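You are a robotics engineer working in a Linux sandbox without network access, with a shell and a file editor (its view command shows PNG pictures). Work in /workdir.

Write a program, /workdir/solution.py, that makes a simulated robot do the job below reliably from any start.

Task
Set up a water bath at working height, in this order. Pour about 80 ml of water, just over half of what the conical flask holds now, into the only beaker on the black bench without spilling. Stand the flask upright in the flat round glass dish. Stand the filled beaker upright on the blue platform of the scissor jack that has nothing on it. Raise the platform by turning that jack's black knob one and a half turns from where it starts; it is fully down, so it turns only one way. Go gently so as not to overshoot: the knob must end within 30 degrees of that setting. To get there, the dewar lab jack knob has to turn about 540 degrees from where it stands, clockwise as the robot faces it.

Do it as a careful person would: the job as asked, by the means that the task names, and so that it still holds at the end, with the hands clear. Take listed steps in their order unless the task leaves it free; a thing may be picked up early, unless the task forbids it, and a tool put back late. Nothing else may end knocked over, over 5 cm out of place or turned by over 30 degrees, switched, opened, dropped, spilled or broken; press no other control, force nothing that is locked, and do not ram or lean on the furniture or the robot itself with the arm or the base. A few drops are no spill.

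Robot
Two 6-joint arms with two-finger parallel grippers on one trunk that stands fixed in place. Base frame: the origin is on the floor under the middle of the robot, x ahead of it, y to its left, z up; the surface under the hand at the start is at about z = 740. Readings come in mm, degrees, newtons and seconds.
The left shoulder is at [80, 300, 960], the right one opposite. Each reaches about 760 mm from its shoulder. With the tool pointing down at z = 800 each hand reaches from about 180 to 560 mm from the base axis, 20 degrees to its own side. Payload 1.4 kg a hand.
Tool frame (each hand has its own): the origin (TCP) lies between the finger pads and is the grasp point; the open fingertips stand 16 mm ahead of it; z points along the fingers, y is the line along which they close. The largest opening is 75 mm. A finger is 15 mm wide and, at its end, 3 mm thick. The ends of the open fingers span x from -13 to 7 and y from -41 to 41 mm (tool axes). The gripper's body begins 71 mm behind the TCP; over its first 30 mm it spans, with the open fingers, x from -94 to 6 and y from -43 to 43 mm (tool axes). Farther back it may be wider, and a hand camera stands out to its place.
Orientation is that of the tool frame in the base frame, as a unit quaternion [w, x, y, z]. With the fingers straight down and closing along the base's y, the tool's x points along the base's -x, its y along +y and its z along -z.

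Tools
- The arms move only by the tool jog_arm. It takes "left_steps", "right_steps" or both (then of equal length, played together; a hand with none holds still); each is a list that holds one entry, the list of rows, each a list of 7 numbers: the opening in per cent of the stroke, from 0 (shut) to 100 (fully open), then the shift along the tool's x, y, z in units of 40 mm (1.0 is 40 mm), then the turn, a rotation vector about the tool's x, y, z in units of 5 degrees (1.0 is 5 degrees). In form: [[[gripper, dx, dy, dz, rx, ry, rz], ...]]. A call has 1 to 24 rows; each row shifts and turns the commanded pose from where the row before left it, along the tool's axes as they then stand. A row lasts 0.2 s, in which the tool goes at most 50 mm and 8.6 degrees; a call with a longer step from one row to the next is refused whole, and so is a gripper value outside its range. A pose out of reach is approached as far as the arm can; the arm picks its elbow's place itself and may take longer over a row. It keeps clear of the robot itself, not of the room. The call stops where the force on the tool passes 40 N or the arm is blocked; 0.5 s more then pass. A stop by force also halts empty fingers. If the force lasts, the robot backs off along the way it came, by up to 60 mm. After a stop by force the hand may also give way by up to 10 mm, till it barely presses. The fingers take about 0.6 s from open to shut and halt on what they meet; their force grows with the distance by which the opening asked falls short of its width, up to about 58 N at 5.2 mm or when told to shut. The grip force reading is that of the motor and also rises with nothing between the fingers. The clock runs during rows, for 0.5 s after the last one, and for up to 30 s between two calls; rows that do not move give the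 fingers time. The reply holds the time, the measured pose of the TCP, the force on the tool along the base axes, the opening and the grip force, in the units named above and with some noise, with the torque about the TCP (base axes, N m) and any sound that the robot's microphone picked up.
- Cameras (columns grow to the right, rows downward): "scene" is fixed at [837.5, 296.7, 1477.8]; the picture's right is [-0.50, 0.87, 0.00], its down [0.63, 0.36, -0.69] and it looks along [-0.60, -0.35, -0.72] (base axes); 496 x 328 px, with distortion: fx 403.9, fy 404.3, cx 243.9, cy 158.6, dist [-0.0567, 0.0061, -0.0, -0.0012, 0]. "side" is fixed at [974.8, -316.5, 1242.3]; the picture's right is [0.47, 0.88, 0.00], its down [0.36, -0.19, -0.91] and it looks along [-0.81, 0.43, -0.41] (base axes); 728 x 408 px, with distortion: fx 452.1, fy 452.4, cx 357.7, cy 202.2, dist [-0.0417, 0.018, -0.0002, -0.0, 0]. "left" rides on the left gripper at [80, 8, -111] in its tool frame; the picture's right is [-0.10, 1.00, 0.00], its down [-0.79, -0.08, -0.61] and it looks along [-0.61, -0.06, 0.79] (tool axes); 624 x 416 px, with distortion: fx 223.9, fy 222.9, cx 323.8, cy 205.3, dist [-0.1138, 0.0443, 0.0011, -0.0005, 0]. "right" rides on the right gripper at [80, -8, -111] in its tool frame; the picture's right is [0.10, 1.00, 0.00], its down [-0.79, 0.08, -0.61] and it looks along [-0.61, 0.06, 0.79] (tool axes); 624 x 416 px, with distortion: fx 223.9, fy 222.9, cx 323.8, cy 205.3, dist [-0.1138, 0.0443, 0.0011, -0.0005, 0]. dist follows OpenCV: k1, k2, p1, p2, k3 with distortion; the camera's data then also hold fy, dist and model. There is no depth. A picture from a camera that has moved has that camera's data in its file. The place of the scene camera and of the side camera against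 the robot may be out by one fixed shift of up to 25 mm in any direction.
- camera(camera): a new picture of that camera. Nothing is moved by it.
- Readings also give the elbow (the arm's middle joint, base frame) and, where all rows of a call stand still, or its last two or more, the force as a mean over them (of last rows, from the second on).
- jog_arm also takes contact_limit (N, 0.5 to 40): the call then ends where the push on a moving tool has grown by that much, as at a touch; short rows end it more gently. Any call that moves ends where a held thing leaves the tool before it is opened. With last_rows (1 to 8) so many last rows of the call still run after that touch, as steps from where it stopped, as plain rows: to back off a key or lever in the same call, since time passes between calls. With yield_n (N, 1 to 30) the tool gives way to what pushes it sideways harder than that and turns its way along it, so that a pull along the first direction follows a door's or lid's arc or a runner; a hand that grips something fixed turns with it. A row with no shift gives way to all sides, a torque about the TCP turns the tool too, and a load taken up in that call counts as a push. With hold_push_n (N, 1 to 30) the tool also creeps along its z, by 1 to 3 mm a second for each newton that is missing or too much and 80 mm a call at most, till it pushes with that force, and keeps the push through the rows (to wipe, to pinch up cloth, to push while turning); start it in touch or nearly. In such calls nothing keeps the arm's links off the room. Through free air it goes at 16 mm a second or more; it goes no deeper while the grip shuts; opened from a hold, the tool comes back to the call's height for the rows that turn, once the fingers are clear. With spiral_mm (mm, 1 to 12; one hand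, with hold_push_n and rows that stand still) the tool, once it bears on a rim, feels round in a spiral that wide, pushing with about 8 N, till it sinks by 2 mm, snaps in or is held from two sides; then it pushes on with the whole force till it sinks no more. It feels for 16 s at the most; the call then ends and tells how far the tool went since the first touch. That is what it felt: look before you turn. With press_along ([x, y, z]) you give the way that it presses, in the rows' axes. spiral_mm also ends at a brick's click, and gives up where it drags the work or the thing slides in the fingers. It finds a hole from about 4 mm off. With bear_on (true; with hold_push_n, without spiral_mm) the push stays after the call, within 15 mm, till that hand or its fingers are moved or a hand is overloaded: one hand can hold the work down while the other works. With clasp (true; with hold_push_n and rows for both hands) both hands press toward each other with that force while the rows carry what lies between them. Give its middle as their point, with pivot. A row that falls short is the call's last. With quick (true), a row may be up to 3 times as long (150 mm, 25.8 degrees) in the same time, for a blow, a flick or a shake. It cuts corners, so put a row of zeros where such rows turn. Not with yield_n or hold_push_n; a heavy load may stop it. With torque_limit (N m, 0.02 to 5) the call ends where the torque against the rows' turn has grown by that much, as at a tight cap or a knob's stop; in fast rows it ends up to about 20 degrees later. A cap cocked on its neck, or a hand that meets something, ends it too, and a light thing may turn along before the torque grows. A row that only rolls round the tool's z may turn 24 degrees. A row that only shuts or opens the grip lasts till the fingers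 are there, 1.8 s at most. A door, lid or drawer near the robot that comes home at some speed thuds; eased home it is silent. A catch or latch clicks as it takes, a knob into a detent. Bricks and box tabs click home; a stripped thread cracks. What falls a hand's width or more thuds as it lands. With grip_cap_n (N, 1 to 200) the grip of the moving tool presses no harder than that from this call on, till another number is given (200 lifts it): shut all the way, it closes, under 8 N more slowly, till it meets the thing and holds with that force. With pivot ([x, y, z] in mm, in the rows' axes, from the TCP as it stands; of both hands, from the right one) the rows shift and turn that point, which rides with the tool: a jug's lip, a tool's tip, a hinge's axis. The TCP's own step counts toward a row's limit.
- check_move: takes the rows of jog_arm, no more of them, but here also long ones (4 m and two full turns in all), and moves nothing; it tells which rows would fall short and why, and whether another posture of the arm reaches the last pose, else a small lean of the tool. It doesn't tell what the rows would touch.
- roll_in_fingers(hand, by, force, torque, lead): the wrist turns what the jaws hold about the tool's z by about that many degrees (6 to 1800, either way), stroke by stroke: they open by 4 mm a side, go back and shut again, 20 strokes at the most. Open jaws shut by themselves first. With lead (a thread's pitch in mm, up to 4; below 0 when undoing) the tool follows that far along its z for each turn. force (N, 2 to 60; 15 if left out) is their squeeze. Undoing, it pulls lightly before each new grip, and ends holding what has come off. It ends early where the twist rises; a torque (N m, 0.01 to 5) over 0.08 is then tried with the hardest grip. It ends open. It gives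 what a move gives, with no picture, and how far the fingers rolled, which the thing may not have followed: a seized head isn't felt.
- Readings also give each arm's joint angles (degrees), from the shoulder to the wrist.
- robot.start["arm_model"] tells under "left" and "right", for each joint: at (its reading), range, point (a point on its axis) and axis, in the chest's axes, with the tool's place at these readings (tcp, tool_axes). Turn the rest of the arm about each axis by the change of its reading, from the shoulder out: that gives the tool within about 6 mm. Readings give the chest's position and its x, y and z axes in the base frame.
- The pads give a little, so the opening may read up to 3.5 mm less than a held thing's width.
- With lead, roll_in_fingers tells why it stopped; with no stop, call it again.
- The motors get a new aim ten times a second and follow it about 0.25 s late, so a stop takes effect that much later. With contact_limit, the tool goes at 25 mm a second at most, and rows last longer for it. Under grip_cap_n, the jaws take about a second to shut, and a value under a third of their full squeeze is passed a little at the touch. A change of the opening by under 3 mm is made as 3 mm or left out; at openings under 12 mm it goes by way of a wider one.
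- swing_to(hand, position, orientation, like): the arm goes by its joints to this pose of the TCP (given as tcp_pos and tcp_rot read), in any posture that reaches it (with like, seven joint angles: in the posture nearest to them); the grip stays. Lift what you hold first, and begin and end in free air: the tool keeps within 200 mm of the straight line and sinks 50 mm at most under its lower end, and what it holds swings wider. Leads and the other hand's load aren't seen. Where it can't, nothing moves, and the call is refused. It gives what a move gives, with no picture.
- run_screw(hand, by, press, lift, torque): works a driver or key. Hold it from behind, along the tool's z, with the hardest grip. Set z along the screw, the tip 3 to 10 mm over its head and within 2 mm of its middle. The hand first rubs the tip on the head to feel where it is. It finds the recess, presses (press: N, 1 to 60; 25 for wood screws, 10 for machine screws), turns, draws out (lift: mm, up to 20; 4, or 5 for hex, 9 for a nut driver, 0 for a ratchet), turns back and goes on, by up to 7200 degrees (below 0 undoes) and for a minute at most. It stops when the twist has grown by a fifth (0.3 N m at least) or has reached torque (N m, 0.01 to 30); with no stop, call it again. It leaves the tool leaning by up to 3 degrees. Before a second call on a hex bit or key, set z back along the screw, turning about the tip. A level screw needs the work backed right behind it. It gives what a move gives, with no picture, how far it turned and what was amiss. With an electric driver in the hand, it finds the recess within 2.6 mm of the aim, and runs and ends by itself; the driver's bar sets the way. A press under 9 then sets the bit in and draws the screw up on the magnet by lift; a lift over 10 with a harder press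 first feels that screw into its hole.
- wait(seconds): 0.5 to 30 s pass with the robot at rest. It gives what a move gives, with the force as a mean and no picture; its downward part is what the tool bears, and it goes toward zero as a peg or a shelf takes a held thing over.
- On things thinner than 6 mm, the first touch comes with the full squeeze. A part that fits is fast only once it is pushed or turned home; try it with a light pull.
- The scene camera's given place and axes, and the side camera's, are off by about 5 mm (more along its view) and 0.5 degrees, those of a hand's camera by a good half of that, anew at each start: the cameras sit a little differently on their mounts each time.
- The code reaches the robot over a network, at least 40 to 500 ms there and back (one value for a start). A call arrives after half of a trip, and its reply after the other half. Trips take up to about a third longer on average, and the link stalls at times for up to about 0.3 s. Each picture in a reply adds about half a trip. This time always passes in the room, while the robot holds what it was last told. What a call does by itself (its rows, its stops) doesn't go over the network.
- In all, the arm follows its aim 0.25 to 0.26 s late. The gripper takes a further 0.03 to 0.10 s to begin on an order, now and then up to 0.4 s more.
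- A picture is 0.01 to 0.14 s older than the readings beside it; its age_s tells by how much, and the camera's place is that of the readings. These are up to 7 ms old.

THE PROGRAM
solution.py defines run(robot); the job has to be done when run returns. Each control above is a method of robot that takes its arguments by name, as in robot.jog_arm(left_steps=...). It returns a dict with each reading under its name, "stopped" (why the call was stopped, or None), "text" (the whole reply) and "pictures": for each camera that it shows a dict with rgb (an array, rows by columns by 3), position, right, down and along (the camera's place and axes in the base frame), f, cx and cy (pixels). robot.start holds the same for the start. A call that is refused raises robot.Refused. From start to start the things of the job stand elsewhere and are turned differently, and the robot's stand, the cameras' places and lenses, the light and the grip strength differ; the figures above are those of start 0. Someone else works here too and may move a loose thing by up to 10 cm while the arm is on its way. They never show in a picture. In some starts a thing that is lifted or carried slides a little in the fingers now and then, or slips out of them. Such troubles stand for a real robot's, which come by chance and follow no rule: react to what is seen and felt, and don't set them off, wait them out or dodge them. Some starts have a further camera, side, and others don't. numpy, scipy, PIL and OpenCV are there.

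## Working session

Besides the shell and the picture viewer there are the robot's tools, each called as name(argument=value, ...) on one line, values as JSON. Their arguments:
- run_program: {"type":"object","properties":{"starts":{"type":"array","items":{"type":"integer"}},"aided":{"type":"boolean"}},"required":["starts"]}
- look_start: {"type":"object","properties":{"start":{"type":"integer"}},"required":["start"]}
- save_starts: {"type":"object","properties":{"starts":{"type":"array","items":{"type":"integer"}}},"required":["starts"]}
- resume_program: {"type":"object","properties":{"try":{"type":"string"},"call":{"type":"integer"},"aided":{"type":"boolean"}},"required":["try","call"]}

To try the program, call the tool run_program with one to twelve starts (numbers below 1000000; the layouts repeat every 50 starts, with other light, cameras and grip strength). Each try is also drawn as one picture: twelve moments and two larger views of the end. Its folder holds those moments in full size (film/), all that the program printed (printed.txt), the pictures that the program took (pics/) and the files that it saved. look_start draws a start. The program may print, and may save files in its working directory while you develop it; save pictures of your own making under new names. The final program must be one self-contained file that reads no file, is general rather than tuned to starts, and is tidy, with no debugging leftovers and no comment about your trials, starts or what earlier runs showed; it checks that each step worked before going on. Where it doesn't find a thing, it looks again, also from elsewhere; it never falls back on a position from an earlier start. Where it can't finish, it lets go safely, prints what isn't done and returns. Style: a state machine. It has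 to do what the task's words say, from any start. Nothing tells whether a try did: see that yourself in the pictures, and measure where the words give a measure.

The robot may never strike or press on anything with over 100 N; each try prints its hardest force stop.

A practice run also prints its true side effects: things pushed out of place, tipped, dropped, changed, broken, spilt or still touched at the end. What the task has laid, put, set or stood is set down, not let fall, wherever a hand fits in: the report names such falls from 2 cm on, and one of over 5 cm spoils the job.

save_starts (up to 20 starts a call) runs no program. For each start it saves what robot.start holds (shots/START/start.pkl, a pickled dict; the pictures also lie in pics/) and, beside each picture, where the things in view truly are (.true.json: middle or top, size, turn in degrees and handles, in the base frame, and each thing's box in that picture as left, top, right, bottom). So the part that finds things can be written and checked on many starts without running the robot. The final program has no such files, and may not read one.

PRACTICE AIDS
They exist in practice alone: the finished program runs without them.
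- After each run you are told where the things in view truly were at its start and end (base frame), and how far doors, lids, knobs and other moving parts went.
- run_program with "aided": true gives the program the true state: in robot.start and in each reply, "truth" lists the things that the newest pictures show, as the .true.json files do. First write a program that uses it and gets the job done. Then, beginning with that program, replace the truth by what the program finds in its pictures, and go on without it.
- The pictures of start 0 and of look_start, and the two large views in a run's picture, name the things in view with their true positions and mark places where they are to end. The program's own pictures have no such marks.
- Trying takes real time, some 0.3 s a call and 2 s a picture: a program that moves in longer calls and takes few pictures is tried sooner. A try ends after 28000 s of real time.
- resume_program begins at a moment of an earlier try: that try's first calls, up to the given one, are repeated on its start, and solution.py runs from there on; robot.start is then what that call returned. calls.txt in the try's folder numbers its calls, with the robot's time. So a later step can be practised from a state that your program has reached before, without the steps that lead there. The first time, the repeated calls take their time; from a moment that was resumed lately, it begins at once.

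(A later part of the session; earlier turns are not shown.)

resume_program(try="065_start206", call=296, aided=true)

```text
start 206: the program ran to its end; ended at 527 s after 7 calls; force stops 0; side effects: beaker a tipped; spilled 73 ml or g; beaker a is still touched; something was spilt; picture: runs/068_start206/film.png
truly, at the start (base frame, mm): conical flask middle [565.0, -274.0, 812.0], turned 3.0 degrees; lab beaker middle [395.0, 240.0, 787.0], turned 136.0 degrees; petri dish middle [347.0, -179.0, 747.0], turned 107.0 degrees; dewar lab jack top top [530.0, 0.0, 796.0], turned -90.0 degrees; dewar lab jack knob middle [433.0, 0.0, 768.0], turned to -0.0 degrees (shut 0.0, open 5040.0); lid middle [590.0, 360.0, 829.0], turned -90.0 degrees; wiping cloth middle [407.0, 478.0, 741.0], its own corners [[284.0, 604.0, 741.0], [280.0, 365.0, 741.0], [521.0, 358.0, 741.0], [526.0, 597.0, 741.0]], 100% lying open; silica sand jar middle [590.0, 360.0, 786.0], turned -90.0 degrees; lid middle [590.0, 440.0, 829.0], turned -90.0 degrees; soapy water tray middle [578.0, -400.0, 761.0], turned -90.0 degrees; silica gel jar middle [590.0, 440.0, 786.0], turned -90.0 degrees; front organiser lid middle [697.0, 277.0, 896.0], turned to -0.0 degrees (shut 0.0, open 100.0); lab thermometer middle [310.0, -550.0, 745.0], turned -90.0 degrees; dewar lab jack thrust collar middle [440.0, 0.0, 768.0], slid to -0.0 (shut -2.0, open 70.0); marker pen middle [380.0, -600.0, 749.0], turned -90.0 degrees; dewar lab jack upper inner arm middle [498.0, 0.0, 779.0], turned to -0.0 degrees (shut -2.0, open 62.0)
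truly, at the end (base frame, mm): conical flask middle [346.0, -180.0, 824.0], turned 20.0 degrees; lab beaker middle [497.0, 21.0, 987.0], turned 113.0 degrees; petri dish middle [346.0, -180.0, 747.0], turned 107.0 degrees; dewar lab jack top top [530.0, 0.0, 796.0], turned -90.0 degrees; dewar lab jack knob middle [433.0, 0.0, 768.0], turned to -0.0 degrees (shut 0.0, open 5040.0); dewar lab jack platform middle [530.0, 0.0, 793.0], slid to -0.0 (shut 0.0, open 126.0); dewar lab jack upper inner arm middle [498.0, 0.0, 779.0], turned to -0.0 degrees (shut -2.0, open 62.0); dewar lab jack upper outer arm middle [562.0, 0.0, 779.0], turned to -0.0 degrees (shut -2.0, open 62.0); dewar lab jack lower inner arm middle [486.0, 0.0, 764.0], turned to -0.0 degrees (shut -2.0, open 62.0); dewar lab jack thrust collar middle [440.0, 0.0, 768.0], slid to -0.0 (shut -2.0, open 70.0); dewar lab jack lower outer arm middle [574.0, 0.0, 764.0], turned to -0.0 degrees (shut -2.0, open 62.0); dewar lab jack middle [530.0, 0.0, 748.0], turned -90.0 degrees; front organiser lid middle [697.0, 277.0, 896.0], turned to -0.0 degrees (shut 0.0, open 100.0); soapy water tray middle [578.0, -400.0, 761.0], turned -90.0 degrees; second organiser lid middle [754.0, 277.0, 896.0], turned to -0.0 degrees (shut 0.0, open 100.0); lid middle [590.0, 360.0, 829.0], turned -90.0 degrees
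truly, parts that move: dewar lab jack knob turns from 0 (shut) to 5040 (open) degrees: -0 at the start, -0 to -0 on the way, -0 at the end; front organiser lid turns from 0 (shut) to 100 (open) degrees: -0 at the start, -0 to -0 on the way, -0 at the end; dewar lab jack thrust collar slides from -2 (shut) to 70 (open) mm: -0 at the start, -0 to -0 on the way, -0 at the end; dewar lab jack upper inner arm turns from -2 (shut) to 62 (open) degrees: -0 at the start, -0 to -0 on the way, -0 at the end; second organiser lid turns from 0 (shut) to 100 (open) degrees: -0 at the start, -0 to -0 on the way, -0 at the end; dewar lab jack platform slides from 0 (shut) to 126 (open) mm: -0 at the start, -0 to -0 on the way, -0 at the end; dewar lab jack lower inner arm turns from -2 (shut) to 62 (open) degrees: -0 at the start, -0 to -0 on the way, -0 at the end; dewar lab jack upper outer arm turns from -2 (shut) to 62 (open) degrees: -0 at the start, -0 to -0 on the way, -0 at the end
None
[  39.5   38.8  130.5  -86.5   97.4 -108.7] 67.9
```

resume_program(try="065_start205", call=291, aided=true)

```text
start 205: the program ran to its end; ended at 448 s after 7 calls; force stops 0; side effects: beaker a tipped; spilled 83 ml or g; beaker a is still touched; something was spilt; picture: runs/069_start205/film.png
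truly, at the start (base frame, mm): conical flask middle [480.0, -227.0, 812.0], turned -93.0 degrees; lab beaker middle [373.0, 280.0, 787.0], turned -162.0 degrees; petri dish middle [272.0, -323.0, 747.0], turned 167.0 degrees; dewar lab jack top top [480.0, 0.0, 796.0], turned -90.0 degrees; dewar lab jack knob middle [383.0, 0.0, 768.0], turned to -0.0 degrees (shut 0.0, open 5040.0); lid middle [540.0, 360.0, 829.0], turned -90.0 degrees; silica sand jar middle [540.0, 360.0, 786.0], turned -90.0 degrees; lid middle [540.0, 440.0, 829.0], turned -90.0 degrees; soapy water tray middle [528.0, -400.0, 761.0], turned -90.0 degrees; silica gel jar middle [540.0, 440.0, 786.0], turned -90.0 degrees; wiping cloth middle [357.0, 478.0, 741.0], its own corners [[234.0, 604.0, 741.0], [230.0, 365.0, 741.0], [471.0, 358.0, 741.0], [476.0, 597.0, 741.0]], 100% lying open; front organiser lid middle [647.0, 277.0, 896.0], turned to -0.0 degrees (shut 0.0, open 100.0); second organiser lid middle [704.0, 277.0, 896.0], turned to -0.0 degrees (shut 0.0, open 100.0); ultrasonic cleaner start key middle [704.0, -293.0, 815.0], slid to -0.0 (shut 0.0, open 2.0); dewar lab jack thrust collar middle [390.0, 0.0, 768.0], slid to -0.0 (shut -2.0, open 70.0); dewar lab jack platform middle [480.0, 0.0, 793.0], slid to -0.0 (shut 0.0, open 126.0)
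truly, at the end (base frame, mm): conical flask middle [270.0, -322.0, 824.0], turned -158.0 degrees; lab beaker middle [460.0, 19.0, 993.0], turned 89.0 degrees; petri dish middle [268.0, -322.0, 747.0], turned 168.0 degrees; dewar lab jack top top [480.0, 0.0, 796.0], turned -90.0 degrees; dewar lab jack knob middle [383.0, 0.0, 768.0], turned to -0.0 degrees (shut 0.0, open 5040.0); dewar lab jack platform middle [480.0, 0.0, 793.0], slid to -0.0 (shut 0.0, open 126.0); dewar lab jack upper outer arm middle [512.0, 0.0, 779.0], turned to -0.0 degrees (shut -2.0, open 62.0); dewar lab jack lower inner arm middle [436.0, 0.0, 764.0], turned to -0.0 degrees (shut -2.0, open 62.0); dewar lab jack thrust collar middle [390.0, 0.0, 768.0], slid to -0.0 (shut -2.0, open 70.0); dewar lab jack lower outer arm middle [524.0, 0.0, 764.0], turned to -0.0 degrees (shut -2.0, open 62.0); dewar lab jack middle [480.0, 0.0, 748.0], turned -90.0 degrees; front organiser lid middle [647.0, 277.0, 896.0], turned to -0.0 degrees (shut 0.0, open 100.0); slit foam collar middle [715.0, -386.0, 907.0]; soapy water tray middle [528.0, -400.0, 761.0], turned -90.0 degrees; foam pad middle [712.0, -384.0, 882.0]; ultrasonic cleaner lid middle [712.0, -396.0, 867.0], turned to -0.0 degrees (shut 0.0, open 100.0)
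truly, parts that move: dewar lab jack knob turns from 0 (shut) to 5040 (open) degrees: -0 at the start, -0 to -0 on the way, -0 at the end; front organiser lid turns from 0 (shut) to 100 (open) degrees: -0 at the start, -0 to -0 on the way, -0 at the end; second organiser lid turns from 0 (shut) to 100 (open) degrees: -0 at the start, -0 to -0 on the way, -0 at the end; ultrasonic cleaner start key slides from 0 (shut) to 2 (open) mm: -0 at the start, -0 to -0 on the way, -0 at the end; dewar lab jack thrust collar slides from -2 (shut) to 70 (open) mm: -0 at the start, -0 to -0 on the way, -0 at the end; dewar lab jack platform slides from 0 (shut) to 126 (open) mm: -0 at the start, -0 to -0 on the way, -0 at the end; dewar lab jack lower inner arm turns from -2 (shut) to 62 (open) degrees: -0 at the start, -0 to -0 on the way, -0 at the end; dewar lab jack upper outer arm turns from -2 (shut) to 62 (open) degrees: -0 at the start, -0 to -0 on the way, -0 at the end
None
[  43.7   29.5  140.5  -86.4   98.5 -104.3] 69.4
```

resume_program(try="065_start203", call=320, aided=true)

```text
start 203: the program ran to its end; ended at 513 s after 7 calls; force stops 0; side effects: beaker a tipped; spilled 73 ml or g; beaker a is still touched; something was spilt; picture: runs/070_start203/film.png
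truly, at the start (base frame, mm): conical flask middle [581.0, -252.0, 812.0], turned -100.0 degrees; lab beaker middle [531.0, 162.0, 787.0], turned -86.0 degrees; petri dish middle [421.0, -203.0, 747.0], turned -118.0 degrees; dewar lab jack top top [530.0, 0.0, 796.0], turned -90.0 degrees; dewar lab jack knob middle [433.0, 0.0, 768.0], turned to -0.0 degrees (shut 0.0, open 5040.0); lid middle [590.0, 360.0, 829.0], turned -90.0 degrees; silica sand jar middle [590.0, 360.0, 786.0], turned -90.0 degrees; wiping cloth middle [407.0, 478.0, 741.0], its own corners [[284.0, 604.0, 741.0], [280.0, 365.0, 741.0], [521.0, 358.0, 741.0], [526.0, 597.0, 741.0]], 100% lying open; soapy water tray middle [578.0, -400.0, 761.0], turned -90.0 degrees; lid middle [590.0, 440.0, 829.0], turned -90.0 degrees; silica gel jar middle [590.0, 440.0, 786.0], turned -90.0 degrees; front organiser lid middle [697.0, 277.0, 896.0], turned to -0.0 degrees (shut 0.0, open 100.0); lab thermometer middle [310.0, -550.0, 745.0], turned -90.0 degrees; dewar lab jack thrust collar middle [440.0, 0.0, 768.0], slid to -0.0 (shut -2.0, open 70.0); marker pen middle [380.0, -600.0, 749.0], turned -90.0 degrees; dewar lab jack upper inner arm middle [498.0, 0.0, 779.0], turned to -0.0 degrees (shut -2.0, open 62.0)
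truly, at the end (base frame, mm): conical flask middle [422.0, -203.0, 824.0], turned -81.0 degrees; lab beaker middle [494.0, 18.0, 991.0], turned -53.0 degrees; petri dish middle [422.0, -203.0, 747.0], turned -119.0 degrees; dewar lab jack top top [530.0, 0.0, 796.0], turned -90.0 degrees; dewar lab jack knob middle [433.0, 0.0, 768.0], turned to -0.0 degrees (shut 0.0, open 5040.0); dewar lab jack platform middle [530.0, 0.0, 793.0], slid to -0.0 (shut 0.0, open 126.0); dewar lab jack upper inner arm middle [498.0, 0.0, 779.0], turned to -0.0 degrees (shut -2.0, open 62.0); dewar lab jack upper outer arm middle [562.0, 0.0, 779.0], turned to -0.0 degrees (shut -2.0, open 62.0); dewar lab jack lower inner arm middle [486.0, 0.0, 764.0], turned to -0.0 degrees (shut -2.0, open 62.0); dewar lab jack thrust collar middle [440.0, 0.0, 768.0], slid to -0.0 (shut -2.0, open 70.0); dewar lab jack lower outer arm middle [574.0, 0.0, 764.0], turned to -0.0 degrees (shut -2.0, open 62.0); dewar lab jack middle [530.0, 0.0, 748.0], turned -90.0 degrees; front organiser lid middle [697.0, 277.0, 896.0], turned to -0.0 degrees (shut 0.0, open 100.0); soapy water tray middle [578.0, -400.0, 761.0], turned -90.0 degrees; second organiser lid middle [754.0, 277.0, 896.0], turned to -0.0 degrees (shut 0.0, open 100.0); lid middle [590.0, 360.0, 829.0], turned -90.0 degrees
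truly, parts that move: dewar lab jack knob turns from 0 (shut) to 5040 (open) degrees: -0 at the start, -0 to -0 on the way, -0 at the end; front organiser lid turns from 0 (shut) to 100 (open) degrees: -0 at the start, -0 to -0 on the way, -0 at the end; dewar lab jack thrust collar slides from -2 (shut) to 70 (open) mm: -0 at the start, -0 to -0 on the way, -0 at the end; dewar lab jack upper inner arm turns from -2 (shut) to 62 (open) degrees: -0 at the start, -0 to -0 on the way, -0 at the end; second organiser lid turns from 0 (shut) to 100 (open) degrees: -0 at the start, -0 to -0 on the way, -0 at the end; dewar lab jack platform slides from 0 (shut) to 126 (open) mm: -0 at the start, -0 to -0 on the way, -0 at the end; dewar lab jack lower inner arm turns from -2 (shut) to 62 (open) degrees: -0 at the start, -0 to -0 on the way, -0 at the end; dewar lab jack upper outer arm turns from -2 (shut) to 62 (open) degrees: -0 at the start, -0 to -0 on the way, -0 at the end
None
[  39.2   38.5  130.7  -86.4   96.9 -108.2] 69.4
```

resume_program(try="065_start201", call=279, aided=true)

```text
start 201: the program ran to its end; ended at 456 s after 7 calls; force stops 0; side effects: beaker a tipped; spilled 79 ml or g; beaker a is still touched; something was spilt; picture: runs/071_start201/film.png
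truly, at the start (base frame, mm): conical flask middle [534.0, -299.0, 812.0], turned 147.0 degrees; lab beaker middle [366.0, 138.0, 787.0], turned -170.0 degrees; petri dish middle [375.0, -276.0, 747.0], turned 138.0 degrees; dewar lab jack top top [530.0, -50.0, 796.0], turned -90.0 degrees; dewar lab jack knob middle [433.0, -50.0, 768.0], turned to -0.0 degrees (shut 0.0, open 5040.0); wiping cloth middle [407.0, 428.0, 741.0], its own corners [[284.0, 554.0, 741.0], [280.0, 315.0, 741.0], [521.0, 308.0, 741.0], [526.0, 547.0, 741.0]], 100% lying open; lid middle [590.0, 310.0, 829.0], turned -90.0 degrees; lid middle [590.0, 390.0, 829.0], turned -90.0 degrees; silica sand jar middle [590.0, 310.0, 786.0], turned -90.0 degrees; silica gel jar middle [590.0, 390.0, 786.0], turned -90.0 degrees; soapy water tray middle [578.0, -450.0, 761.0], turned -90.0 degrees; dewar lab jack thrust collar middle [440.0, -50.0, 768.0], slid to -0.0 (shut -2.0, open 70.0); dewar lab jack lower inner arm middle [486.0, -50.0, 764.0], turned to -0.0 degrees (shut -2.0, open 62.0); dewar lab jack platform middle [530.0, -50.0, 793.0], slid to -0.0 (shut 0.0, open 126.0); front organiser lid middle [697.0, 227.0, 896.0], turned to -0.0 degrees (shut 0.0, open 100.0); dewar lab jack middle [530.0, -50.0, 748.0], turned -90.0 degrees
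truly, at the end (base frame, mm): conical flask middle [377.0, -277.0, 824.0], turned 151.0 degrees; lab beaker middle [489.0, -28.0, 988.0], turned 59.0 degrees; petri dish middle [377.0, -277.0, 747.0], turned 135.0 degrees; dewar lab jack top top [530.0, -50.0, 796.0], turned -90.0 degrees; dewar lab jack knob middle [433.0, -50.0, 768.0], turned to -0.0 degrees (shut 0.0, open 5040.0); dewar lab jack platform middle [530.0, -50.0, 793.0], slid to -0.0 (shut 0.0, open 126.0); dewar lab jack upper outer arm middle [562.0, -50.0, 779.0], turned to -0.0 degrees (shut -2.0, open 62.0); dewar lab jack lower inner arm middle [486.0, -50.0, 764.0], turned to -0.0 degrees (shut -2.0, open 62.0); dewar lab jack thrust collar middle [440.0, -50.0, 768.0], slid to -0.0 (shut -2.0, open 70.0); dewar lab jack lower outer arm middle [574.0, -50.0, 764.0], turned to -0.0 degrees (shut -2.0, open 62.0); dewar lab jack middle [530.0, -50.0, 748.0], turned -90.0 degrees; front organiser lid middle [697.0, 227.0, 896.0], turned to -0.0 degrees (shut 0.0, open 100.0); soapy water tray middle [578.0, -450.0, 761.0], turned -90.0 degrees; second organiser lid middle [754.0, 227.0, 896.0], turned to -0.0 degrees (shut 0.0, open 100.0); lid middle [590.0, 310.0, 829.0], turned -90.0 degrees; slit foam collar middle [765.0, -436.0, 907.0]
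truly, parts that move: dewar lab jack knob turns from 0 (shut) to 5040 (open) degrees: -0 at the start, -0 to -0 on the way, -0 at the end; dewar lab jack thrust collar slides from -2 (shut) to 70 (open) mm: -0 at the start, -0 to -0 on the way, -0 at the end; dewar lab jack lower inner arm turns from -2 (shut) to 62 (open) degrees: -0 at the start, -0 to -0 on the way, -0 at the end; dewar lab jack platform slides from 0 (shut) to 126 (open) mm: -0 at the start, -0 to -0 on the way, -0 at the end; front organiser lid turns from 0 (shut) to 100 (open) degrees: -0 at the start, -0 to -0 on the way, -0 at the end; dewar lab jack upper outer arm turns from -2 (shut) to 62 (open) degrees: -0 at the start, -0 to -0 on the way, -0 at the end; dewar lab jack lower outer arm turns from -2 (shut) to 62 (open) degrees: -0 at the start, -0 to -0 on the way, -0 at the end; second organiser lid turns from 0 (shut) to 100 (open) degrees: -0 at the start, -0 to -0 on the way, -0 at the end
None
[  42.3   44.8  122.9  -84.7   96.2 -112.7] 69.5
```

```bash
cd /workdir && cat build.sh && ./build.sh && md5sum solution.py dev/final_b.py && wc -l solution.py && grep -n "WANTED_ML" solution.py
```

```text
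#!/bin/bash
# build.sh [experiment]   (no arg = final; 'log' = full job with logging)
cd /workdir
if [ -n "$1" ]; then cat src/p[1-9]*.py dev/devlib.py dev/trace.py dev/$1.py > solution.py; else cat src/p*.py > solution.py; fi
python3 -m py_compile solution.py
62006d6a0c6818ad0c52e7b58816dc82  solution.py
62006d6a0c6818ad0c52e7b58816dc82  dev/final_b.py
1943 solution.py
1475:WANTED_ML, WANTED_TURN = 80.0, 540.0
1770:            tilt += 1.8 if self.poured == 0 else np.clip((WANTED_ML - self.poured) / 25, 0.4, 1.3)
1774:            if self.poured > WANTED_ML - 3:
1778:                if self.poured > WANTED_ML - 5:
```

```bash
cd /workdir && cat src/p3_glass.py
```

```text
# ---------------------------------------------------------------- glassware

class Glass:
    """A round glass thing.

    `foot`, if any, is the ring (radius, height) whose near half stands out bright against the bench, `rings` are seen
    over `span` degrees from their nearest point, `walls` are the straight runs (r0, z0, r1, z1) of its outline, and
    `posts` (radius, top) enclose it.
    """

    def __init__(self, name, foot, rings, walls, posts, threshold, span=(0, 360)):
        self.name, self.foot, self.walls, self.posts, self.threshold = name, foot, walls, posts, threshold
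        self.radius, self.height = max(posts)[0], posts[-1][1]
        near_half = [(*foot, a) for a in np.linspace(-75, 75, 24)] if foot else []
        self.on_foot = np.s_[:, :len(near_half)]
        self.arcs = np.array(near_half + [(r, z, a + 9 * i) for i, (r, z) in enumerate(rings)
                                          for a in np.linspace(*span, int(0.8 * r), endpoint=False)]).T
        self.wall = np.array([(r0 + (r1 - r0) * t, z0 + (z1 - z0) * t, (r1 - r0) / (z1 - z0), side)
                              for r0, z0, r1, z1 in walls for t in np.linspace(0, 1, int((z1 - z0) / 7))
                              for side in (1, -1)]).reshape(-1, 4).T

    def outline(self, eyes):
        """Points and directions of its visible lines, foot first, in its own axes, for each of these eye points."""
        facing = np.arctan2(eyes[:, 1:2], eyes[:, :1])
        r, z, a = self.arcs
        a = facing + a * DEG
        arcs = np.stack([r * np.cos(a), r * np.sin(a), z + 0 * a, -np.sin(a), np.cos(a), 0 * a], -1)
        r, z, slope, side = self.wall
        a = facing + side * np.arccos(np.clip((r + slope * (eyes[:, 2:] - z)) / np.hypot(eyes[:, :1], eyes[:, 1:2]), -1, 1))
        walls = np.stack([r * np.cos(a), r * np.sin(a), z + 0 * a, slope * np.cos(a), slope * np.sin(a), 1 + 0 * a], -1)
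        lines = np.concatenate([arcs, walls], 1)
        return lines[..., :3], lines[..., 3:]

    def hide_in(self, view, pose):
        """Masks the thing in a picture, so that it is not taken for another."""
        place, axes = pose
        view.hide(view.project(self.outline((view.p - place)[None] @ axes)[0][0] @ axes.T + place))

    def balls(self):
        """Balls (x, y, z, radius) that cover it, in its own axes."""
        return np.array([(*((r - 12) * heading(a) + z * UP), 12) for (r, _), z in zip(self.posts, (12, 42, 78, 132))
                         for a in range(0, 360, 45)])

    def match(self, views, places, blur, axes=np.eye(3)):
        """How well the pictures show the thing with its foot at each of these places: about 0 (not at all) to 1."""
        total, count = np.zeros(len(places)), np.zeros(len(places))
        for view in views:
            points, tangents = self.outline((view.p - places) @ axes)
            points = points @ axes.T + places[:, None]
            uv = view.project(points)
            along = view.project(points + tangents @ axes.T) - uv
            along = np.exp(1j * np.arctan2(along[..., 1], along[..., 0]))
            lines, steps = view.grain(blur)
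            fit = (sample(lines, uv) / along ** 2).real
            fit[self.on_foot] += (1j * sample(steps, uv[self.on_foot]) / along[self.on_foot]).real
            shown = view.shows(uv)
            total += (fit * shown).sum(1)
            count += shown.sum(1)
        return total / np.maximum(count, 0.75 * points.shape[1] * np.sqrt(len(views)))

    def refine(self, views, place, axes=np.eye(3)):
        for half, cell in ((4.0, 1.0), (1.0, 0.25)):
            places = plan_grid(place, half, cell, place[2]).reshape(-1, 3)
            score = self.match(views, places, 0.8, axes)
            place = places[score.argmax()]
        return place, float(score.max())

    def search(self, views, places, axes=np.eye(3)):
        """The best of these places for the thing, refined: (place, match)."""
        score = np.concatenate([self.match(views, part, 1.6, axes) for part in np.array_split(places, len(places) // 2000 + 1)])
        found = []
        for _ in range(3):
            peak = places[score.argmax()]
            found.append(self.refine(views, peak, axes))
            score[np.linalg.norm(places - peak, axis=1) < 9] = -1
        return max(found, key=lambda f: f[1])

    def fit_lean(self, views, place):
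        """How the thing stands near a place: (match, its foot, its lean as a rotation vector)."""
        best = (0.0, place, np.zeros(3))
        for half, cell, steepest, step, blur in ((15.0, 3.0, 15, 3, 1.6), (3.0, 1.0, 2, 1, 0.8)):
            places, fits = plan_grid(best[1], half, cell, place[2]).reshape(-1, 3), []
            for lean in plan_grid(best[2], steepest, step, 0).reshape(-1, 3):
                score = self.match(views, places, blur, turn(lean))
                fits.append((float(score.max()), places[score.argmax()], lean))
            best = max(fits, key=lambda fit: fit[0])
        return best


FLASK = Glass("flask", (41.3, 4.3), ((17, 145),), ((41.2, 6, 20.5, 86), (15.7, 106, 16.2, 139)),
              ((42, 30), (35, 60), (28, 100), (19, 146)), 0.8)
BEAKER = Glass("beaker", (33.8, 3.8), ((34.6, 95.8),), ((33.9, 8, 34.1, 90),), ((35, 30), (35, 60), (38, 96)), 0.62)
DISH = Glass("dish", (43.2, 3), ((43, 2.5), (43.2, 15)), (), ((45, 15),), 0.56)
HELD_FLASK = Glass("flask", FLASK.foot, ((17.3, 144.5), (17.3, 145.5), (17.3, 146.5)), FLASK.walls, FLASK.posts, 0.8)
FLASK_LIP = Glass("flask", None, ((17.3, 144.5), (17.3, 146)), (), FLASK.posts, 0.18)
FAR_LIP = Glass("flask", None, ((17, 145),), (), FLASK.posts, 0.15, span=(120, 250))


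def fit_in_hand(thing, view, tool, grasp, pivots, slides, asides, blur):
    """The best match for a held thing, among these turns about the pads and shifts up its axis and aside: (match, grasp)."""
    shifted = grasp[0] + np.array([slide * grasp[1][:, 2] + (0, aside, 0) for slide in slides for aside in asides])
    fits = []
    for pivot in pivots:
        places, axes = shifted @ rot_y(pivot).T, rot_y(pivot) @ grasp[1]
        score = thing.match([view], tool[0] + places @ tool[1].T, blur, tool[1] @ axes)
        fits.append((float(score.max()), (places[score.argmax()], axes)))
    return max(fits, key=lambda fit: fit[0])


class LevelGauge:
    """Reads the beaker's content from the far edge of the water's surface, against pictures taken before the pour.

    Where the water has risen the far wall looks lighter or darker than it did; drops above it show only as thin streaks.
    """

    HEIGHTS = np.arange(-3, 62, 0.25)
    INNER_RADIUS = 33.3
    ML_PER_MM = np.pi * INNER_RADIUS ** 2 / 1000
    CONTRAST = 30.0  # grey levels; a greater change is the glare of a lamp on the water

    def __init__(self, views, place, held):
        self.place, self.held, self.floor = place, held, 3.5
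        self.before = np.mean([self.wall(view) for view in views], axis=0)
        if not held:
            fading = -np.median(ndimage.gaussian_filter1d(self.before, 4, axis=0, order=1), axis=1)
            self.floor = self.HEIGHTS[np.where((self.HEIGHTS > 0) & (self.HEIGHTS < 6), fading, -np.inf).argmax()]

    def wall(self, view):
        """The far wall's brightness by height and direction."""
        around = np.array([heading(azimuth(self.place - view.p) + a) for a in np.linspace(-55, 55, 45)])
        uv = view.project(self.place + self.INNER_RADIUS * around + self.HEIGHTS[:, None, None] * UP)
        return sample(view.rgb.astype(np.float32).mean(2) + 2, uv)

    def millilitres(self, view):
        wall = self.wall(view)
        dry, above = self.HEIGHTS > 42, self.HEIGHTS > self.floor + self.held / self.ML_PER_MM + 1.5
        exposure = np.median((wall / self.before)[dry])
        change = np.percentile(abs(ndimage.gaussian_filter(wall / exposure - self.before, (2, 1))), 30, axis=1)
        change -= np.median(change[dry])
        plateau = min(change[above & ~dry].max(initial=0), self.CONTRAST)
        if plateau < 0.13 * np.percentile(self.before, 30):
            return self.held
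        wet = np.minimum(change / plateau, 0.8) - 0.4
        return self.ML_PER_MM * (self.HEIGHTS[above][np.cumsum(wet[above]).argmax()] - self.floor)
```

```bash
cd /workdir && cat src/p9_job.py
```

```text
# ---------------------------------------------------------------- the job

WANTED_ML, WANTED_TURN = 80.0, 540.0
FLASK_KG, BEAKER_KG = 0.26, 0.09  # as they stand at the start
POURING_DIPS, FLASK_DIPS, BEAKER_DIPS = (15, 25, 40), (55, 40, 70), (35, 45, 30)
POISED = (55.0, 62.0)  # tilt and extra height at which the flask arrives over the beaker
BRIMMING, STEEPEST = 70.0, 104.0  # tilts between which the water runs
POUR_SWEEP = ((96.0, 0.0), POISED, (80.0, 0.0), (55.0, 0.0), (68.0, 0.0))
PINCH_RADIUS = 27.0  # from the knob's axis to the TCP
LONGEST_STROKE = 35.0  # well under the angle from lobe to lobe, so that the lobes tell how far the knob has followed
SEEKING = np.array([(-4.5, 0, 0), (0, 4, 0), (4, 0, 0), (0, -4, 0), (-3, -1, 0), (2.5, 0, 0)])  # mm from the dish's middle


def pouring(beaker, way, grasp, tilt, higher=0.0):
    """The tool's pose with the flask's lip over the beaker, tipped toward the azimuth way[0] and spun by way[1]."""
    az, spin = way
    tip = turn(tilt * heading(az + 90))
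    above_rim = np.interp(tilt, (50, 60, 70, 80, 90), (64, 49, 38, 30, 26)) + higher
    lip = beaker + (BEAKER.height + above_rim) * UP + 2 * heading(az)
    return compose((lip - tip @ (145 * UP + 16 * heading(az)), tip @ rot_z(az + spin)), invert(grasp))


def at_knob(jack, angle, side, turned, radius):
    """Tool pose with the fingers on the knob's two faces, `angle` degrees from straight above toward the jack's left."""
    outward = jack.R @ rot_x(-angle)[:, 2]
    closing = side * jack.R[:, 0]
    centre = jack.to_base([KNOB_X, 0, KNOB_Z + KNOB_RISE * turned])
    return centre + radius * outward, np.c_[np.cross(outward, closing), closing, -outward]


class Job(Hands):
    """A state machine: each state does one step, checks it, and returns the state that follows."""

    MOST_STATES, MOST_TROUBLES = 80, 10

    def __init__(self, robot):
        super().__init__(robot)
        self.pourer, self.pouring_dip = "right", POURING_DIPS[0]
        self.poured, self.dish_offset = 0.0, np.zeros(3)
        self.turned, self.last_swing, self.doubtful_miss, self.first_phase = 0.0, 0.0, 0.0, None
        self.open_steps = [("pouring 80 ml into the beaker", self.arrange, [FLASK, BEAKER, DISH]),
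                           ("standing the flask in the dish", self.stand_flask, [FLASK, BEAKER, DISH]),
                           ("standing the beaker on the jack", self.stand_beaker, [BEAKER]),
                           ("turning the knob", self.turn_knob, [])]

    @property
    def helper(self):
        return OTHER[self.pourer]

    def run(self):
        state, troubles = self.prepare, 0
        for _ in range(self.MOST_STATES):
            try:
                state = state()
            except (Trouble, self.robot.Refused) as trouble:
                print("Trouble:", trouble)
                state, troubles = self.recover, troubles + 1
            if state is None or troubles == self.MOST_TROUBLES:
                break
        self.withdraw()
        for name, *_ in self.open_steps:
            print("Not done:", name)

    # ---- states

    def prepare(self):
        self.find_jack()
        self.survey([FLASK, BEAKER, DISH])
        self.pourer = "left" if self.jack.to_own(self.places[FLASK])[1] > 0 else "right"
        return self.next_step

    def next_step(self):
        return self.open_steps[0][1] if self.open_steps else None

    def step_done(self):
        del self.open_steps[0]
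        return self.next_step

    def recover(self):
        """Frees the hands and takes stock of the bench again."""
        if self.calibration.jack is None:
            return self.prepare
        for hand in SIDE:
            self.free_hand(hand)
        for hand in SIDE:
            self.park(hand)
        if abs(self.turned) < LONGEST_STROKE and self.jack_has_moved(self.pourer):
            self.find_jack()
        loose = self.open_steps[0][2]
        if loose and all(self.places.get(thing, BENCH * UP)[2] == BENCH for thing in loose):
            self.survey(loose)
        return self.next_step

    def arrange(self):
        """Sees that the beaker stands where the flask can be tipped over it."""
        self.pourer, self.pouring_dip, _ = self.plan_transfer(FLASK, [self.places[FLASK]], [self.pourer, self.helper], POURING_DIPS)
        grasp, place = nominal_grasp(FLASK, self.pouring_dip), self.locate(BEAKER, self.helper)
        if place[2] == BENCH and self.plan_pour(place, grasp, 9):
            return self.pour
        hand, dip, _ = self.plan_transfer(BEAKER, [place], [self.helper], BEAKER_DIPS)
        for needed in (14, 9):
            for spot in self.spare_places(hand, BEAKER, nominal_grasp(BEAKER, dip), place, needed):
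                if self.plan_pour(spot, grasp, needed):
                    self.take(hand, BEAKER, dip, BEAKER_KG + self.poured / 1000)
                    self.stand(hand, spot)
                    self.locate(BEAKER, hand)
                    return self.pour
        raise Trouble("there is no place to pour")

    def pour(self):
        arm, watcher = self.arms[self.pourer], self.arms[self.helper]
        if arm.thing is None:
            self.take(self.pourer, FLASK, self.pouring_dip, FLASK_KG - self.poured / 1000)
        known = self.places[BEAKER]
        plan = self.plan_pour(known, arm.grasp, 9) or self.plan_pour(known, arm.grasp, 3)
        if not plan:
            return self.put_flask_back
        way, watch = plan
        self.go(self.helper, watch)
        self.carry(self.pourer, pouring(known, way, arm.grasp, *POISED))
        if self.follow_tipped_flask(self.pourer, self.check_grip(self.pourer)):
            raise Trouble("the flask has turned in the fingers")
        beaker = self.spot(BEAKER, watcher.look())
        if beaker is None or apart(beaker, known) > 8:
            self.locate(BEAKER, self.helper)
            return self.pour
        self.places[BEAKER] = beaker
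        try:
            filled = self.fill(beaker, way)
        finally:
            self.tip_to(beaker, way, POISED[0], 2.5)
            arm.move(pouring(beaker, way, arm.grasp, *POISED), 12)
            self.follow_tipped_flask(self.pourer, arm.look())
        if not filled:
            return self.pour
        self.step_done()
        return self.put_flask_back

    def put_flask_back(self):
        """Stands the flask where it can be taken again with steep fingers."""
        steep = nominal_grasp(FLASK, FLASK_DIPS[0])
        self.put_back(self.pourer, lambda place: self.plan_grip(self.pourer, FLASK, place, steep)[1] > 6)
        return self.next_step

    def stand_flask(self):
        """Takes the flask anew with steep fingers, so that the camera shows its foot, and feels it into the dish."""
        self.park(self.helper)
        if FLASK in self.leans:
            return self.lift_flask_off
        if self.places[FLASK][2] == BENCH + IN_DISH:
            return self.check_flask
        dish = self.locate(DISH, self.pourer)
        hand, dip, _ = self.plan_transfer(FLASK, [dish + IN_DISH * UP], [self.pourer, self.helper], FLASK_DIPS)
        self.take(hand, FLASK, dip, FLASK_KG - self.poured / 1000)
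        self.seat_flask(hand, self.aim_at_dish(hand))
        return self.check_flask

    def lift_flask_off(self):
        """Moves a flask that sits badly from the dish to the bench, where it can be taken straight again."""
        hand, dip, _ = self.plan_transfer(FLASK, [self.places[FLASK]], [self.pourer], FLASK_DIPS)
        self.take(hand, FLASK, dip, FLASK_KG - self.poured / 1000)
        return self.put_flask_back

    def check_flask(self):
        foot = self.places[FLASK]
        views = list(filter(None, [self.look_at(self.pourer, foot + 40 * UP, swing, 45, 260) for swing in (-25, 30)]))
        match, place, lean = FLASK.fit_lean(views, foot)
        if match < FLASK.threshold:
            self.places[FLASK] = at_height(foot, BENCH)
            raise Trouble("the flask is not seen in the dish")
        dish, match = DISH.search(views, plan_grid(place, 60, 3.0, BENCH).reshape(-1, 3))
        beside = match > DISH.threshold and apart(dish, place) > 14
        if beside or np.linalg.norm(lean) > 5.5:
            self.places[FLASK], self.leans[FLASK] = place, lean
            self.places[DISH] = dish if beside else self.places[DISH]
            self.dish_offset += 0 if beside else 4 * unit(np.cross(lean, UP))
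            raise Trouble("the flask does not sit in the dish")
        self.park(self.pourer)
        return self.step_done

    def stand_beaker(self):
        if self.well_on_platform(self.locate(BEAKER, self.helper)):
            return self.check_beaker
        toward = unit(at_height(arm_root(self.helper) - self.jack.origin, 0))
        goals = [at_height(self.jack.origin + offset * toward, PLATE_TOP) for offset in (0, 15, 30)]
        hand, dip, goal = self.plan_transfer(BEAKER, goals, [self.helper, self.pourer], BEAKER_DIPS)
        self.take(hand, BEAKER, dip, BEAKER_KG + self.poured / 1000)
        self.stand(hand, goal)
        return self.check_beaker

    def check_beaker(self):
        for hand, swing in itertools.product((self.helper, self.pourer), (0, 30)):
            view = self.look_at(hand, self.places[BEAKER] + 30 * UP, swing, 45, 260)
            place = view and self.spot(BEAKER, view)
            if place is not None and self.well_on_platform(place):
                return self.step_done
        raise Trouble("the beaker is not seen on the platform")

    def well_on_platform(self, place):
        return place[2] == PLATE_TOP and (abs(self.jack.to_own(place)[:2]) < PLATE_HALF - BEAKER.radius - 10).all()

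    def turn_knob(self):
        for hand in SIDE:
            self.park(hand)
        hand, side, first, last = self.plan_strokes()
        views = self.plan_knob_views(hand, side, first, last)
        self.arms[hand].grip(34)
        for _ in range(int(1.3 * WANTED_TURN / (first - last)) + 6):
            self.read_knob(views)
            left = WANTED_TURN - self.turned
            if abs(left) > 8:
                stroke, middle = left / np.ceil(abs(left) / (first - last)), (first + last) / 2
                self.stroke(hand, side, middle + stroke / 2, middle - stroke / 2)
            elif not self.doubtful_miss:
                return self.step_done
        raise Trouble("the knob does not follow the hand")

    def withdraw(self):
        """Leaves both hands empty and clear, as far as that can be done safely."""
        for action, hand in itertools.product((self.free_hand, self.park) if self.open_steps else (self.park,), SIDE):
            try:
                action(hand)
            except (Trouble, self.robot.Refused) as trouble:
                print("Trouble:", trouble)

    # ---- pouring

    def plan_pour(self, beaker, grasp, needed):
        """A way of tipping the flask over a beaker, and a pose to watch it from, with this margin; or None.

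        Tipped sideways, the flask cannot sink about the pads; tipped forward, its stream misses the lower finger.
        """
        hand, arm = self.pourer, self.arms[self.pourer]
        room = self.room(hand, [FLASK, BEAKER], PARKED)
        room.posts.append((beaker, 27, BENCH + 80))
        bearing, load = azimuth(beaker - arm_root(hand)), balls_at(FLASK.balls(), grasp)
        spins = np.array([61, 53]) - 0.4 * dip_of(grasp)
        ways = [(bearing + side * a, -side * spin) for spin in spins for a in range(50, 141, 10) for side in (1, -1)]
        sweeps = [[pouring(beaker, way, grasp, *stage) for stage in POUR_SWEEP] for way in ways]
        margins = np.array([self.margin(hand, sweep, room, 35, load, needed) for sweep in sweeps])
        for i in np.argsort(-np.minimum(margins, 15), kind="stable")[:8]:
            if margins[i] > needed:
                watch = self.plan_watch(beaker, np.array([np.vstack([
                    arm_balls(arm, arm.joints(pose), 35), balls_at(load, pose)]) for pose in sweeps[i]]))
                if watch is not None:
                    return ways[i], watch
        return None

    def plan_watch(self, beaker, swept):
        """A pose clear of the pouring arm's sweep from which the helper sees the water rise, best against bare bench; or None."""
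        hand, point = self.helper, beaker + 25 * UP
        room = self.room(hand, [BEAKER])
        room.posts.append((beaker, BEAKER.radius, BENCH + BEAKER.height))
        room.other_arm = np.vstack([room.other_arm, *swept])
        sight = Room(self.jack, other_arm=np.vstack(swept[[0, 2]]))
        options = []
        for az in azimuth(beaker - arm_root(hand)) + np.arange(-90, 91, 15):
            behind = np.array([[*(beaker + rot_z(az) @ [ahead, aside, 2]), 0] for ahead in (58, 102) for aside in (-24, 24)])
            backdrop = min(sight.gaps(behind, False).min(), self.jack.to_own(behind[:, :3])[:, 0].min() - BENCH_EDGE, 0) / 2
            options += [(distance / 20 + abs(roll) / 20 + elevation / 4 - backdrop, az, elevation, distance, 25, roll)
                        for elevation in (28, 36) for distance in (240, 280, 320) for roll in (0, -40, 40)]
        for _, *option in sorted(options):
            pose = look_pose(hand, point, *option)
            if self.margin(hand, [pose], room, enough=8) > 8:
                eye = pose[0] + pose[1] @ CAMERA_PLACE[hand]
                line = np.array([[*(point + (eye - point) * t), 15] for t in np.linspace(0.2, 0.9, 8)])
                if sight.gaps(line, False).min() > 0:
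                    return pose
        return None

    def tip_to(self, beaker, way, tilt, pace):
        """Tips the flask about its lip, by `pace` degrees a row."""
        arm = self.arms[self.pourer]
        now = np.arccos(compose(arm.aim, arm.grasp)[1][2, 2]) / DEG
        stations = [pouring(beaker, way, arm.grasp, t) for t in np.linspace(now, tilt, int(abs(tilt - now) / 5) + 2)]
        arm.lead(smooth([arm.aim] + stations, 4 * pace, pace))

    def fill(self, beaker, way):
        """Tips the flask little by little until the beaker holds enough. Returns False if the beaker is lost to view."""
        arm, watcher = self.arms[self.pourer], self.arms[self.helper]
        tilt = BRIMMING
        self.tip_to(beaker, way, tilt, 2.5)
        arm.settle(tolerance=3)
        views = [watcher.glance() for _ in range(2)]
        place, match = BEAKER.refine(views, beaker)
        gauge = LevelGauge(views, place, self.poured)

        def read(pause, count):
            self.robot.wait(seconds=pause)
            views = [watcher.glance() for _ in range(count)]
            content = float(np.median([gauge.millilitres(view) for view in views]))
            if BEAKER.refine(views[-1:], place)[1] < 0.55 * BEAKER.threshold or content > self.poured + 50:
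                return False
            self.poured, arm.mass = content, FLASK_KG - content / 1000
            return True

        while match > 0.7 * BEAKER.threshold and tilt < STEEPEST:
            tilt += 1.8 if self.poured == 0 else np.clip((WANTED_ML - self.poured) / 25, 0.4, 1.3)
            self.tip_to(beaker, way, tilt, 0.5)
            if not read(*((1.0, 1) if self.poured < 45 else (2.5, 2))):
                return False
            if self.poured > WANTED_ML - 3:
                self.tip_to(beaker, way, tilt - 7, 1.5)
                if not read(5.0, 3):
                    return False
                if self.poured > WANTED_ML - 5:
                    return True
        if tilt < STEEPEST:
            return False
        raise Trouble("the water does not run")

    # ---- the dish

    def plan_dish_view(self, hand):
        """A tool pose near the dish from which the camera sees it past the held flask, or None."""
        arm, dish, room = self.arms[hand], self.places[DISH], self.room(hand, other=PARKED)
        az = self.plan_grip(hand, FLASK, dish + IN_DISH * UP, arm.grasp)[0]
        if az is None:
            raise Trouble("the dish is out of reach")
        rim = dish + np.array([50 * heading(a) for a in range(0, 360, 30)])

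        def poses_of(option):
            swing, ahead, aside, height = option
            pose = holding(dish + rot_z(az + swing) @ [ahead, aside, height], az + swing, arm.grasp)
            eye = pose[0] + pose[1] @ CAMERA_PLACE[hand]
            seen = (rim - eye) @ pose[1] @ CAMERA_AXES[hand]
            seen = seen[:, :2] / seen[:, 2:]
            clear = (seen[:, 1] > -0.95).all() and (seen[:, 1] < -0.1).all() and (abs(seen[:, 0]) < 1.2).all()
            return [pose] if clear and not room.hides(eye, dish) else [moved(pose, 1e4 * UP)]

        options = [(swing, ahead, aside, height) for height in (30, 65, 100) for swing in (0, -20, 20, -45, 45)
                   for ahead in (0, -30, -60, -90, -130) for aside in (-110, 110)]
        option, margin = self.best(hand, options, poses_of, room, arm.width, arm.load_balls, 15)
        return poses_of(option)[0] if margin >= 3 else None

    def aim_at_dish(self, hand):
        """Looks at the dish and the held flask in one picture. Returns the place to aim the flask's foot at."""
        for _ in range(3):
            known, pose = self.places[DISH], self.plan_dish_view(hand)
            if pose is None:
                return known
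            self.carry(hand, pose)
            dish = self.spot(DISH, self.check_grip(hand))
            if dish is None:
                break
            self.places[DISH] = dish
            if apart(dish, known) < 7:
                return dish
        raise Trouble("the dish is not where it was")

    def seat_flask(self, hand, dish):
        """Sets the foot lightly on the rim and slides it once round the middle; once it has dropped in, the dish goes along."""
        arm = self.arms[hand]
        az = self.bring(hand, dish, 32)
        seen = self.spot(DISH, self.check_grip(hand))
        if seen is not None and apart(seen, dish) > 20:
            self.places[DISH] = seen
            raise Trouble("the dish has been moved")
        path = dish + self.dish_offset + SEEKING @ rot_z(az).T
        arm.move(holding(path[0] + (ON_RIM + 9) * UP, az, arm.grasp), 4)
        arm.settle()
        if self.touch_down(hand, path[0] + ON_RIM * UP, az) is None:
            raise Trouble("the flask finds no rim")
        for goal in path[1:]:
            for _ in range(7):
                way, press = at_height(goal - arm.load_pose[0], 0), arm.pose[0][2] - arm.aim[0][2]
                if np.linalg.norm(way) < 1.6:
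                    break
                arm.lead([moved(arm.aim, 2 * unit(way) + np.clip(press - 3.5, -1, 1) * UP)])
        self.places[DISH] = at_height(arm.load_pose[0], BENCH)
        self.let_go(hand, self.places[DISH] + IN_DISH * UP)

    # ---- the knob

    def plan_strokes(self):
        """The hand, the way round it is held, and the first and last angle of a stroke amid the widest free arc."""
        def margin(hand, side, angle):
            room, least = self.room(hand, other=PARKED), np.inf
            for radius in (PINCH_RADIUS, 55, 73):
                q = self.calibration.joints_for(hand, at_knob(self.jack, angle, side, 0, radius))
                if joint_margin(q) < 0:
                    return -1.0
                least = min(least, joint_margin(q) + 3, room.gaps(arm_balls(self.arms[hand], q, 34)[FAR_FROM_TIPS]).min())
            return least

        angles = np.arange(-50, 56, 2.5)
        margins = {way: np.array([margin(*way, angle) for angle in angles]) for way in itertools.product(SIDE, (1, -1))}
        for needed, shortest in ((8, 25), (5, 15), (2, 10)):
            runs = [(*way, angles[run.stop - 1], angles[run.start]) for way, row in margins.items()
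                    for run, in ndimage.find_objects(ndimage.label(row > needed)[0])]
            runs = [run for run in runs if run[2] - run[3] >= shortest]
            if runs:
                hand, side, first, last = max(runs, key=lambda run: run[2] - run[3])
                spare = max(0.0, first - last - LONGEST_STROKE) / 2
                return hand, side, first - spare, last + spare
        raise Trouble("the knob is out of reach")

    def plan_knob_views(self, hand, side, first, last):
        """Hands and poses that see the knob's face, the best first; the idle hand has to keep clear of the strokes."""
        arm, centre, idle_room = self.arms[hand], self.jack.to_base([KNOB_FACE, 0, KNOB_Z]), self.room(OTHER[hand])
        idle_room.other_arm = np.vstack([arm_balls(arm, arm.joints(at_knob(self.jack, a, side, 0, r)), 34)
                                         for a in np.linspace(first, last, 6) for r in (PINCH_RADIUS, 73)])
        options = []
        for watcher, room, bonus in ((OTHER[hand], idle_room, 0.1), (hand, None, 0.0)):
            poses = [self.viewpoint(watcher, centre, self.jack.yaw, elevation, 230, 30, room) for elevation in (30, 42)]
            options += [(unit(centre - pose[0] - pose[1] @ CAMERA_PLACE[watcher]) @ self.jack.R[:, 0] + bonus, watcher, pose)
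                        for pose in filter(None, poses)]
        return [option[1:] for option in sorted(options, key=lambda option: -option[0])]

    def see_lobes(self, views):
        """The lobes' angle, from the first of these views that shows them."""
        for hand, pose in views:
            self.go(hand, pose)
            self.arms[hand].rest()
            phase, match = lobe_phase(self.arms[hand].glance(), self.jack, KNOB_Z + KNOB_RISE * self.turned)
            if match > 0.4:
                return phase
        raise Trouble("the knob is not seen")

    def read_knob(self, views):
        """Corrects the count of degrees by where the lobes are seen; a large correction needs two pictures in a row."""
        phase = self.see_lobes(views)
        if self.first_phase is None:
            self.first_phase = phase
        miss = wrap(phase - self.first_phase - self.turned, 360 / LOBES)
        if abs(miss) > 8:
            slipped = self.doubtful_miss - self.last_swing / 3
            miss = slipped + wrap(miss - slipped, 360 / LOBES)
        if abs(miss) > 8 and not self.doubtful_miss:
            self.doubtful_miss = miss
        else:
            self.turned, self.doubtful_miss = self.turned + miss, 0.0
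        self.last_swing = 0.0

    def stroke(self, hand, side, first, last):
        """Pinches the knob's faces, swings the hand round its axis, and lets go."""
        arm = self.arms[hand]

        def pose(angle, radius, more=0.0):
            return at_knob(self.jack, angle, side, self.turned + more, radius)

        def angle_now():
            outward = -arm.pose[1][:, 2] @ self.jack.R
            return np.arctan2(outward[1], outward[2]) / DEG

        if self.at_the_knob(hand):
            arm.lead(smooth([arm.aim] + [pose(a, 55) for a in np.linspace(angle_now(), first, 6)], 15, 6))
        else:
            self.go(hand, pose(first, 73))
        radius = PINCH_RADIUS
        for _ in range(4):
            arm.move(pose(first, radius), 7)
            short = (pose(first, PINCH_RADIUS)[0] - arm.pose[0]) @ arm.pose[1][:, 2]
            if short < 2:
                break
            radius -= min(short, 4)
        arm.grip(0)
        if not 10 < arm.width < 24:
            raise Trouble("the fingers missed the knob")
        before = angle_now()
        try:
            arm.lead(smooth([pose(a, radius, first - a) for a in np.linspace(first, last, 13)], 10, 4))
        finally:
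            self.last_swing = 0.97 * (before - angle_now())
            self.turned += self.last_swing
        arm.grip(34)
        arm.move(pose(last, 55), 9)


def run(robot):
    Job(robot).run()
```

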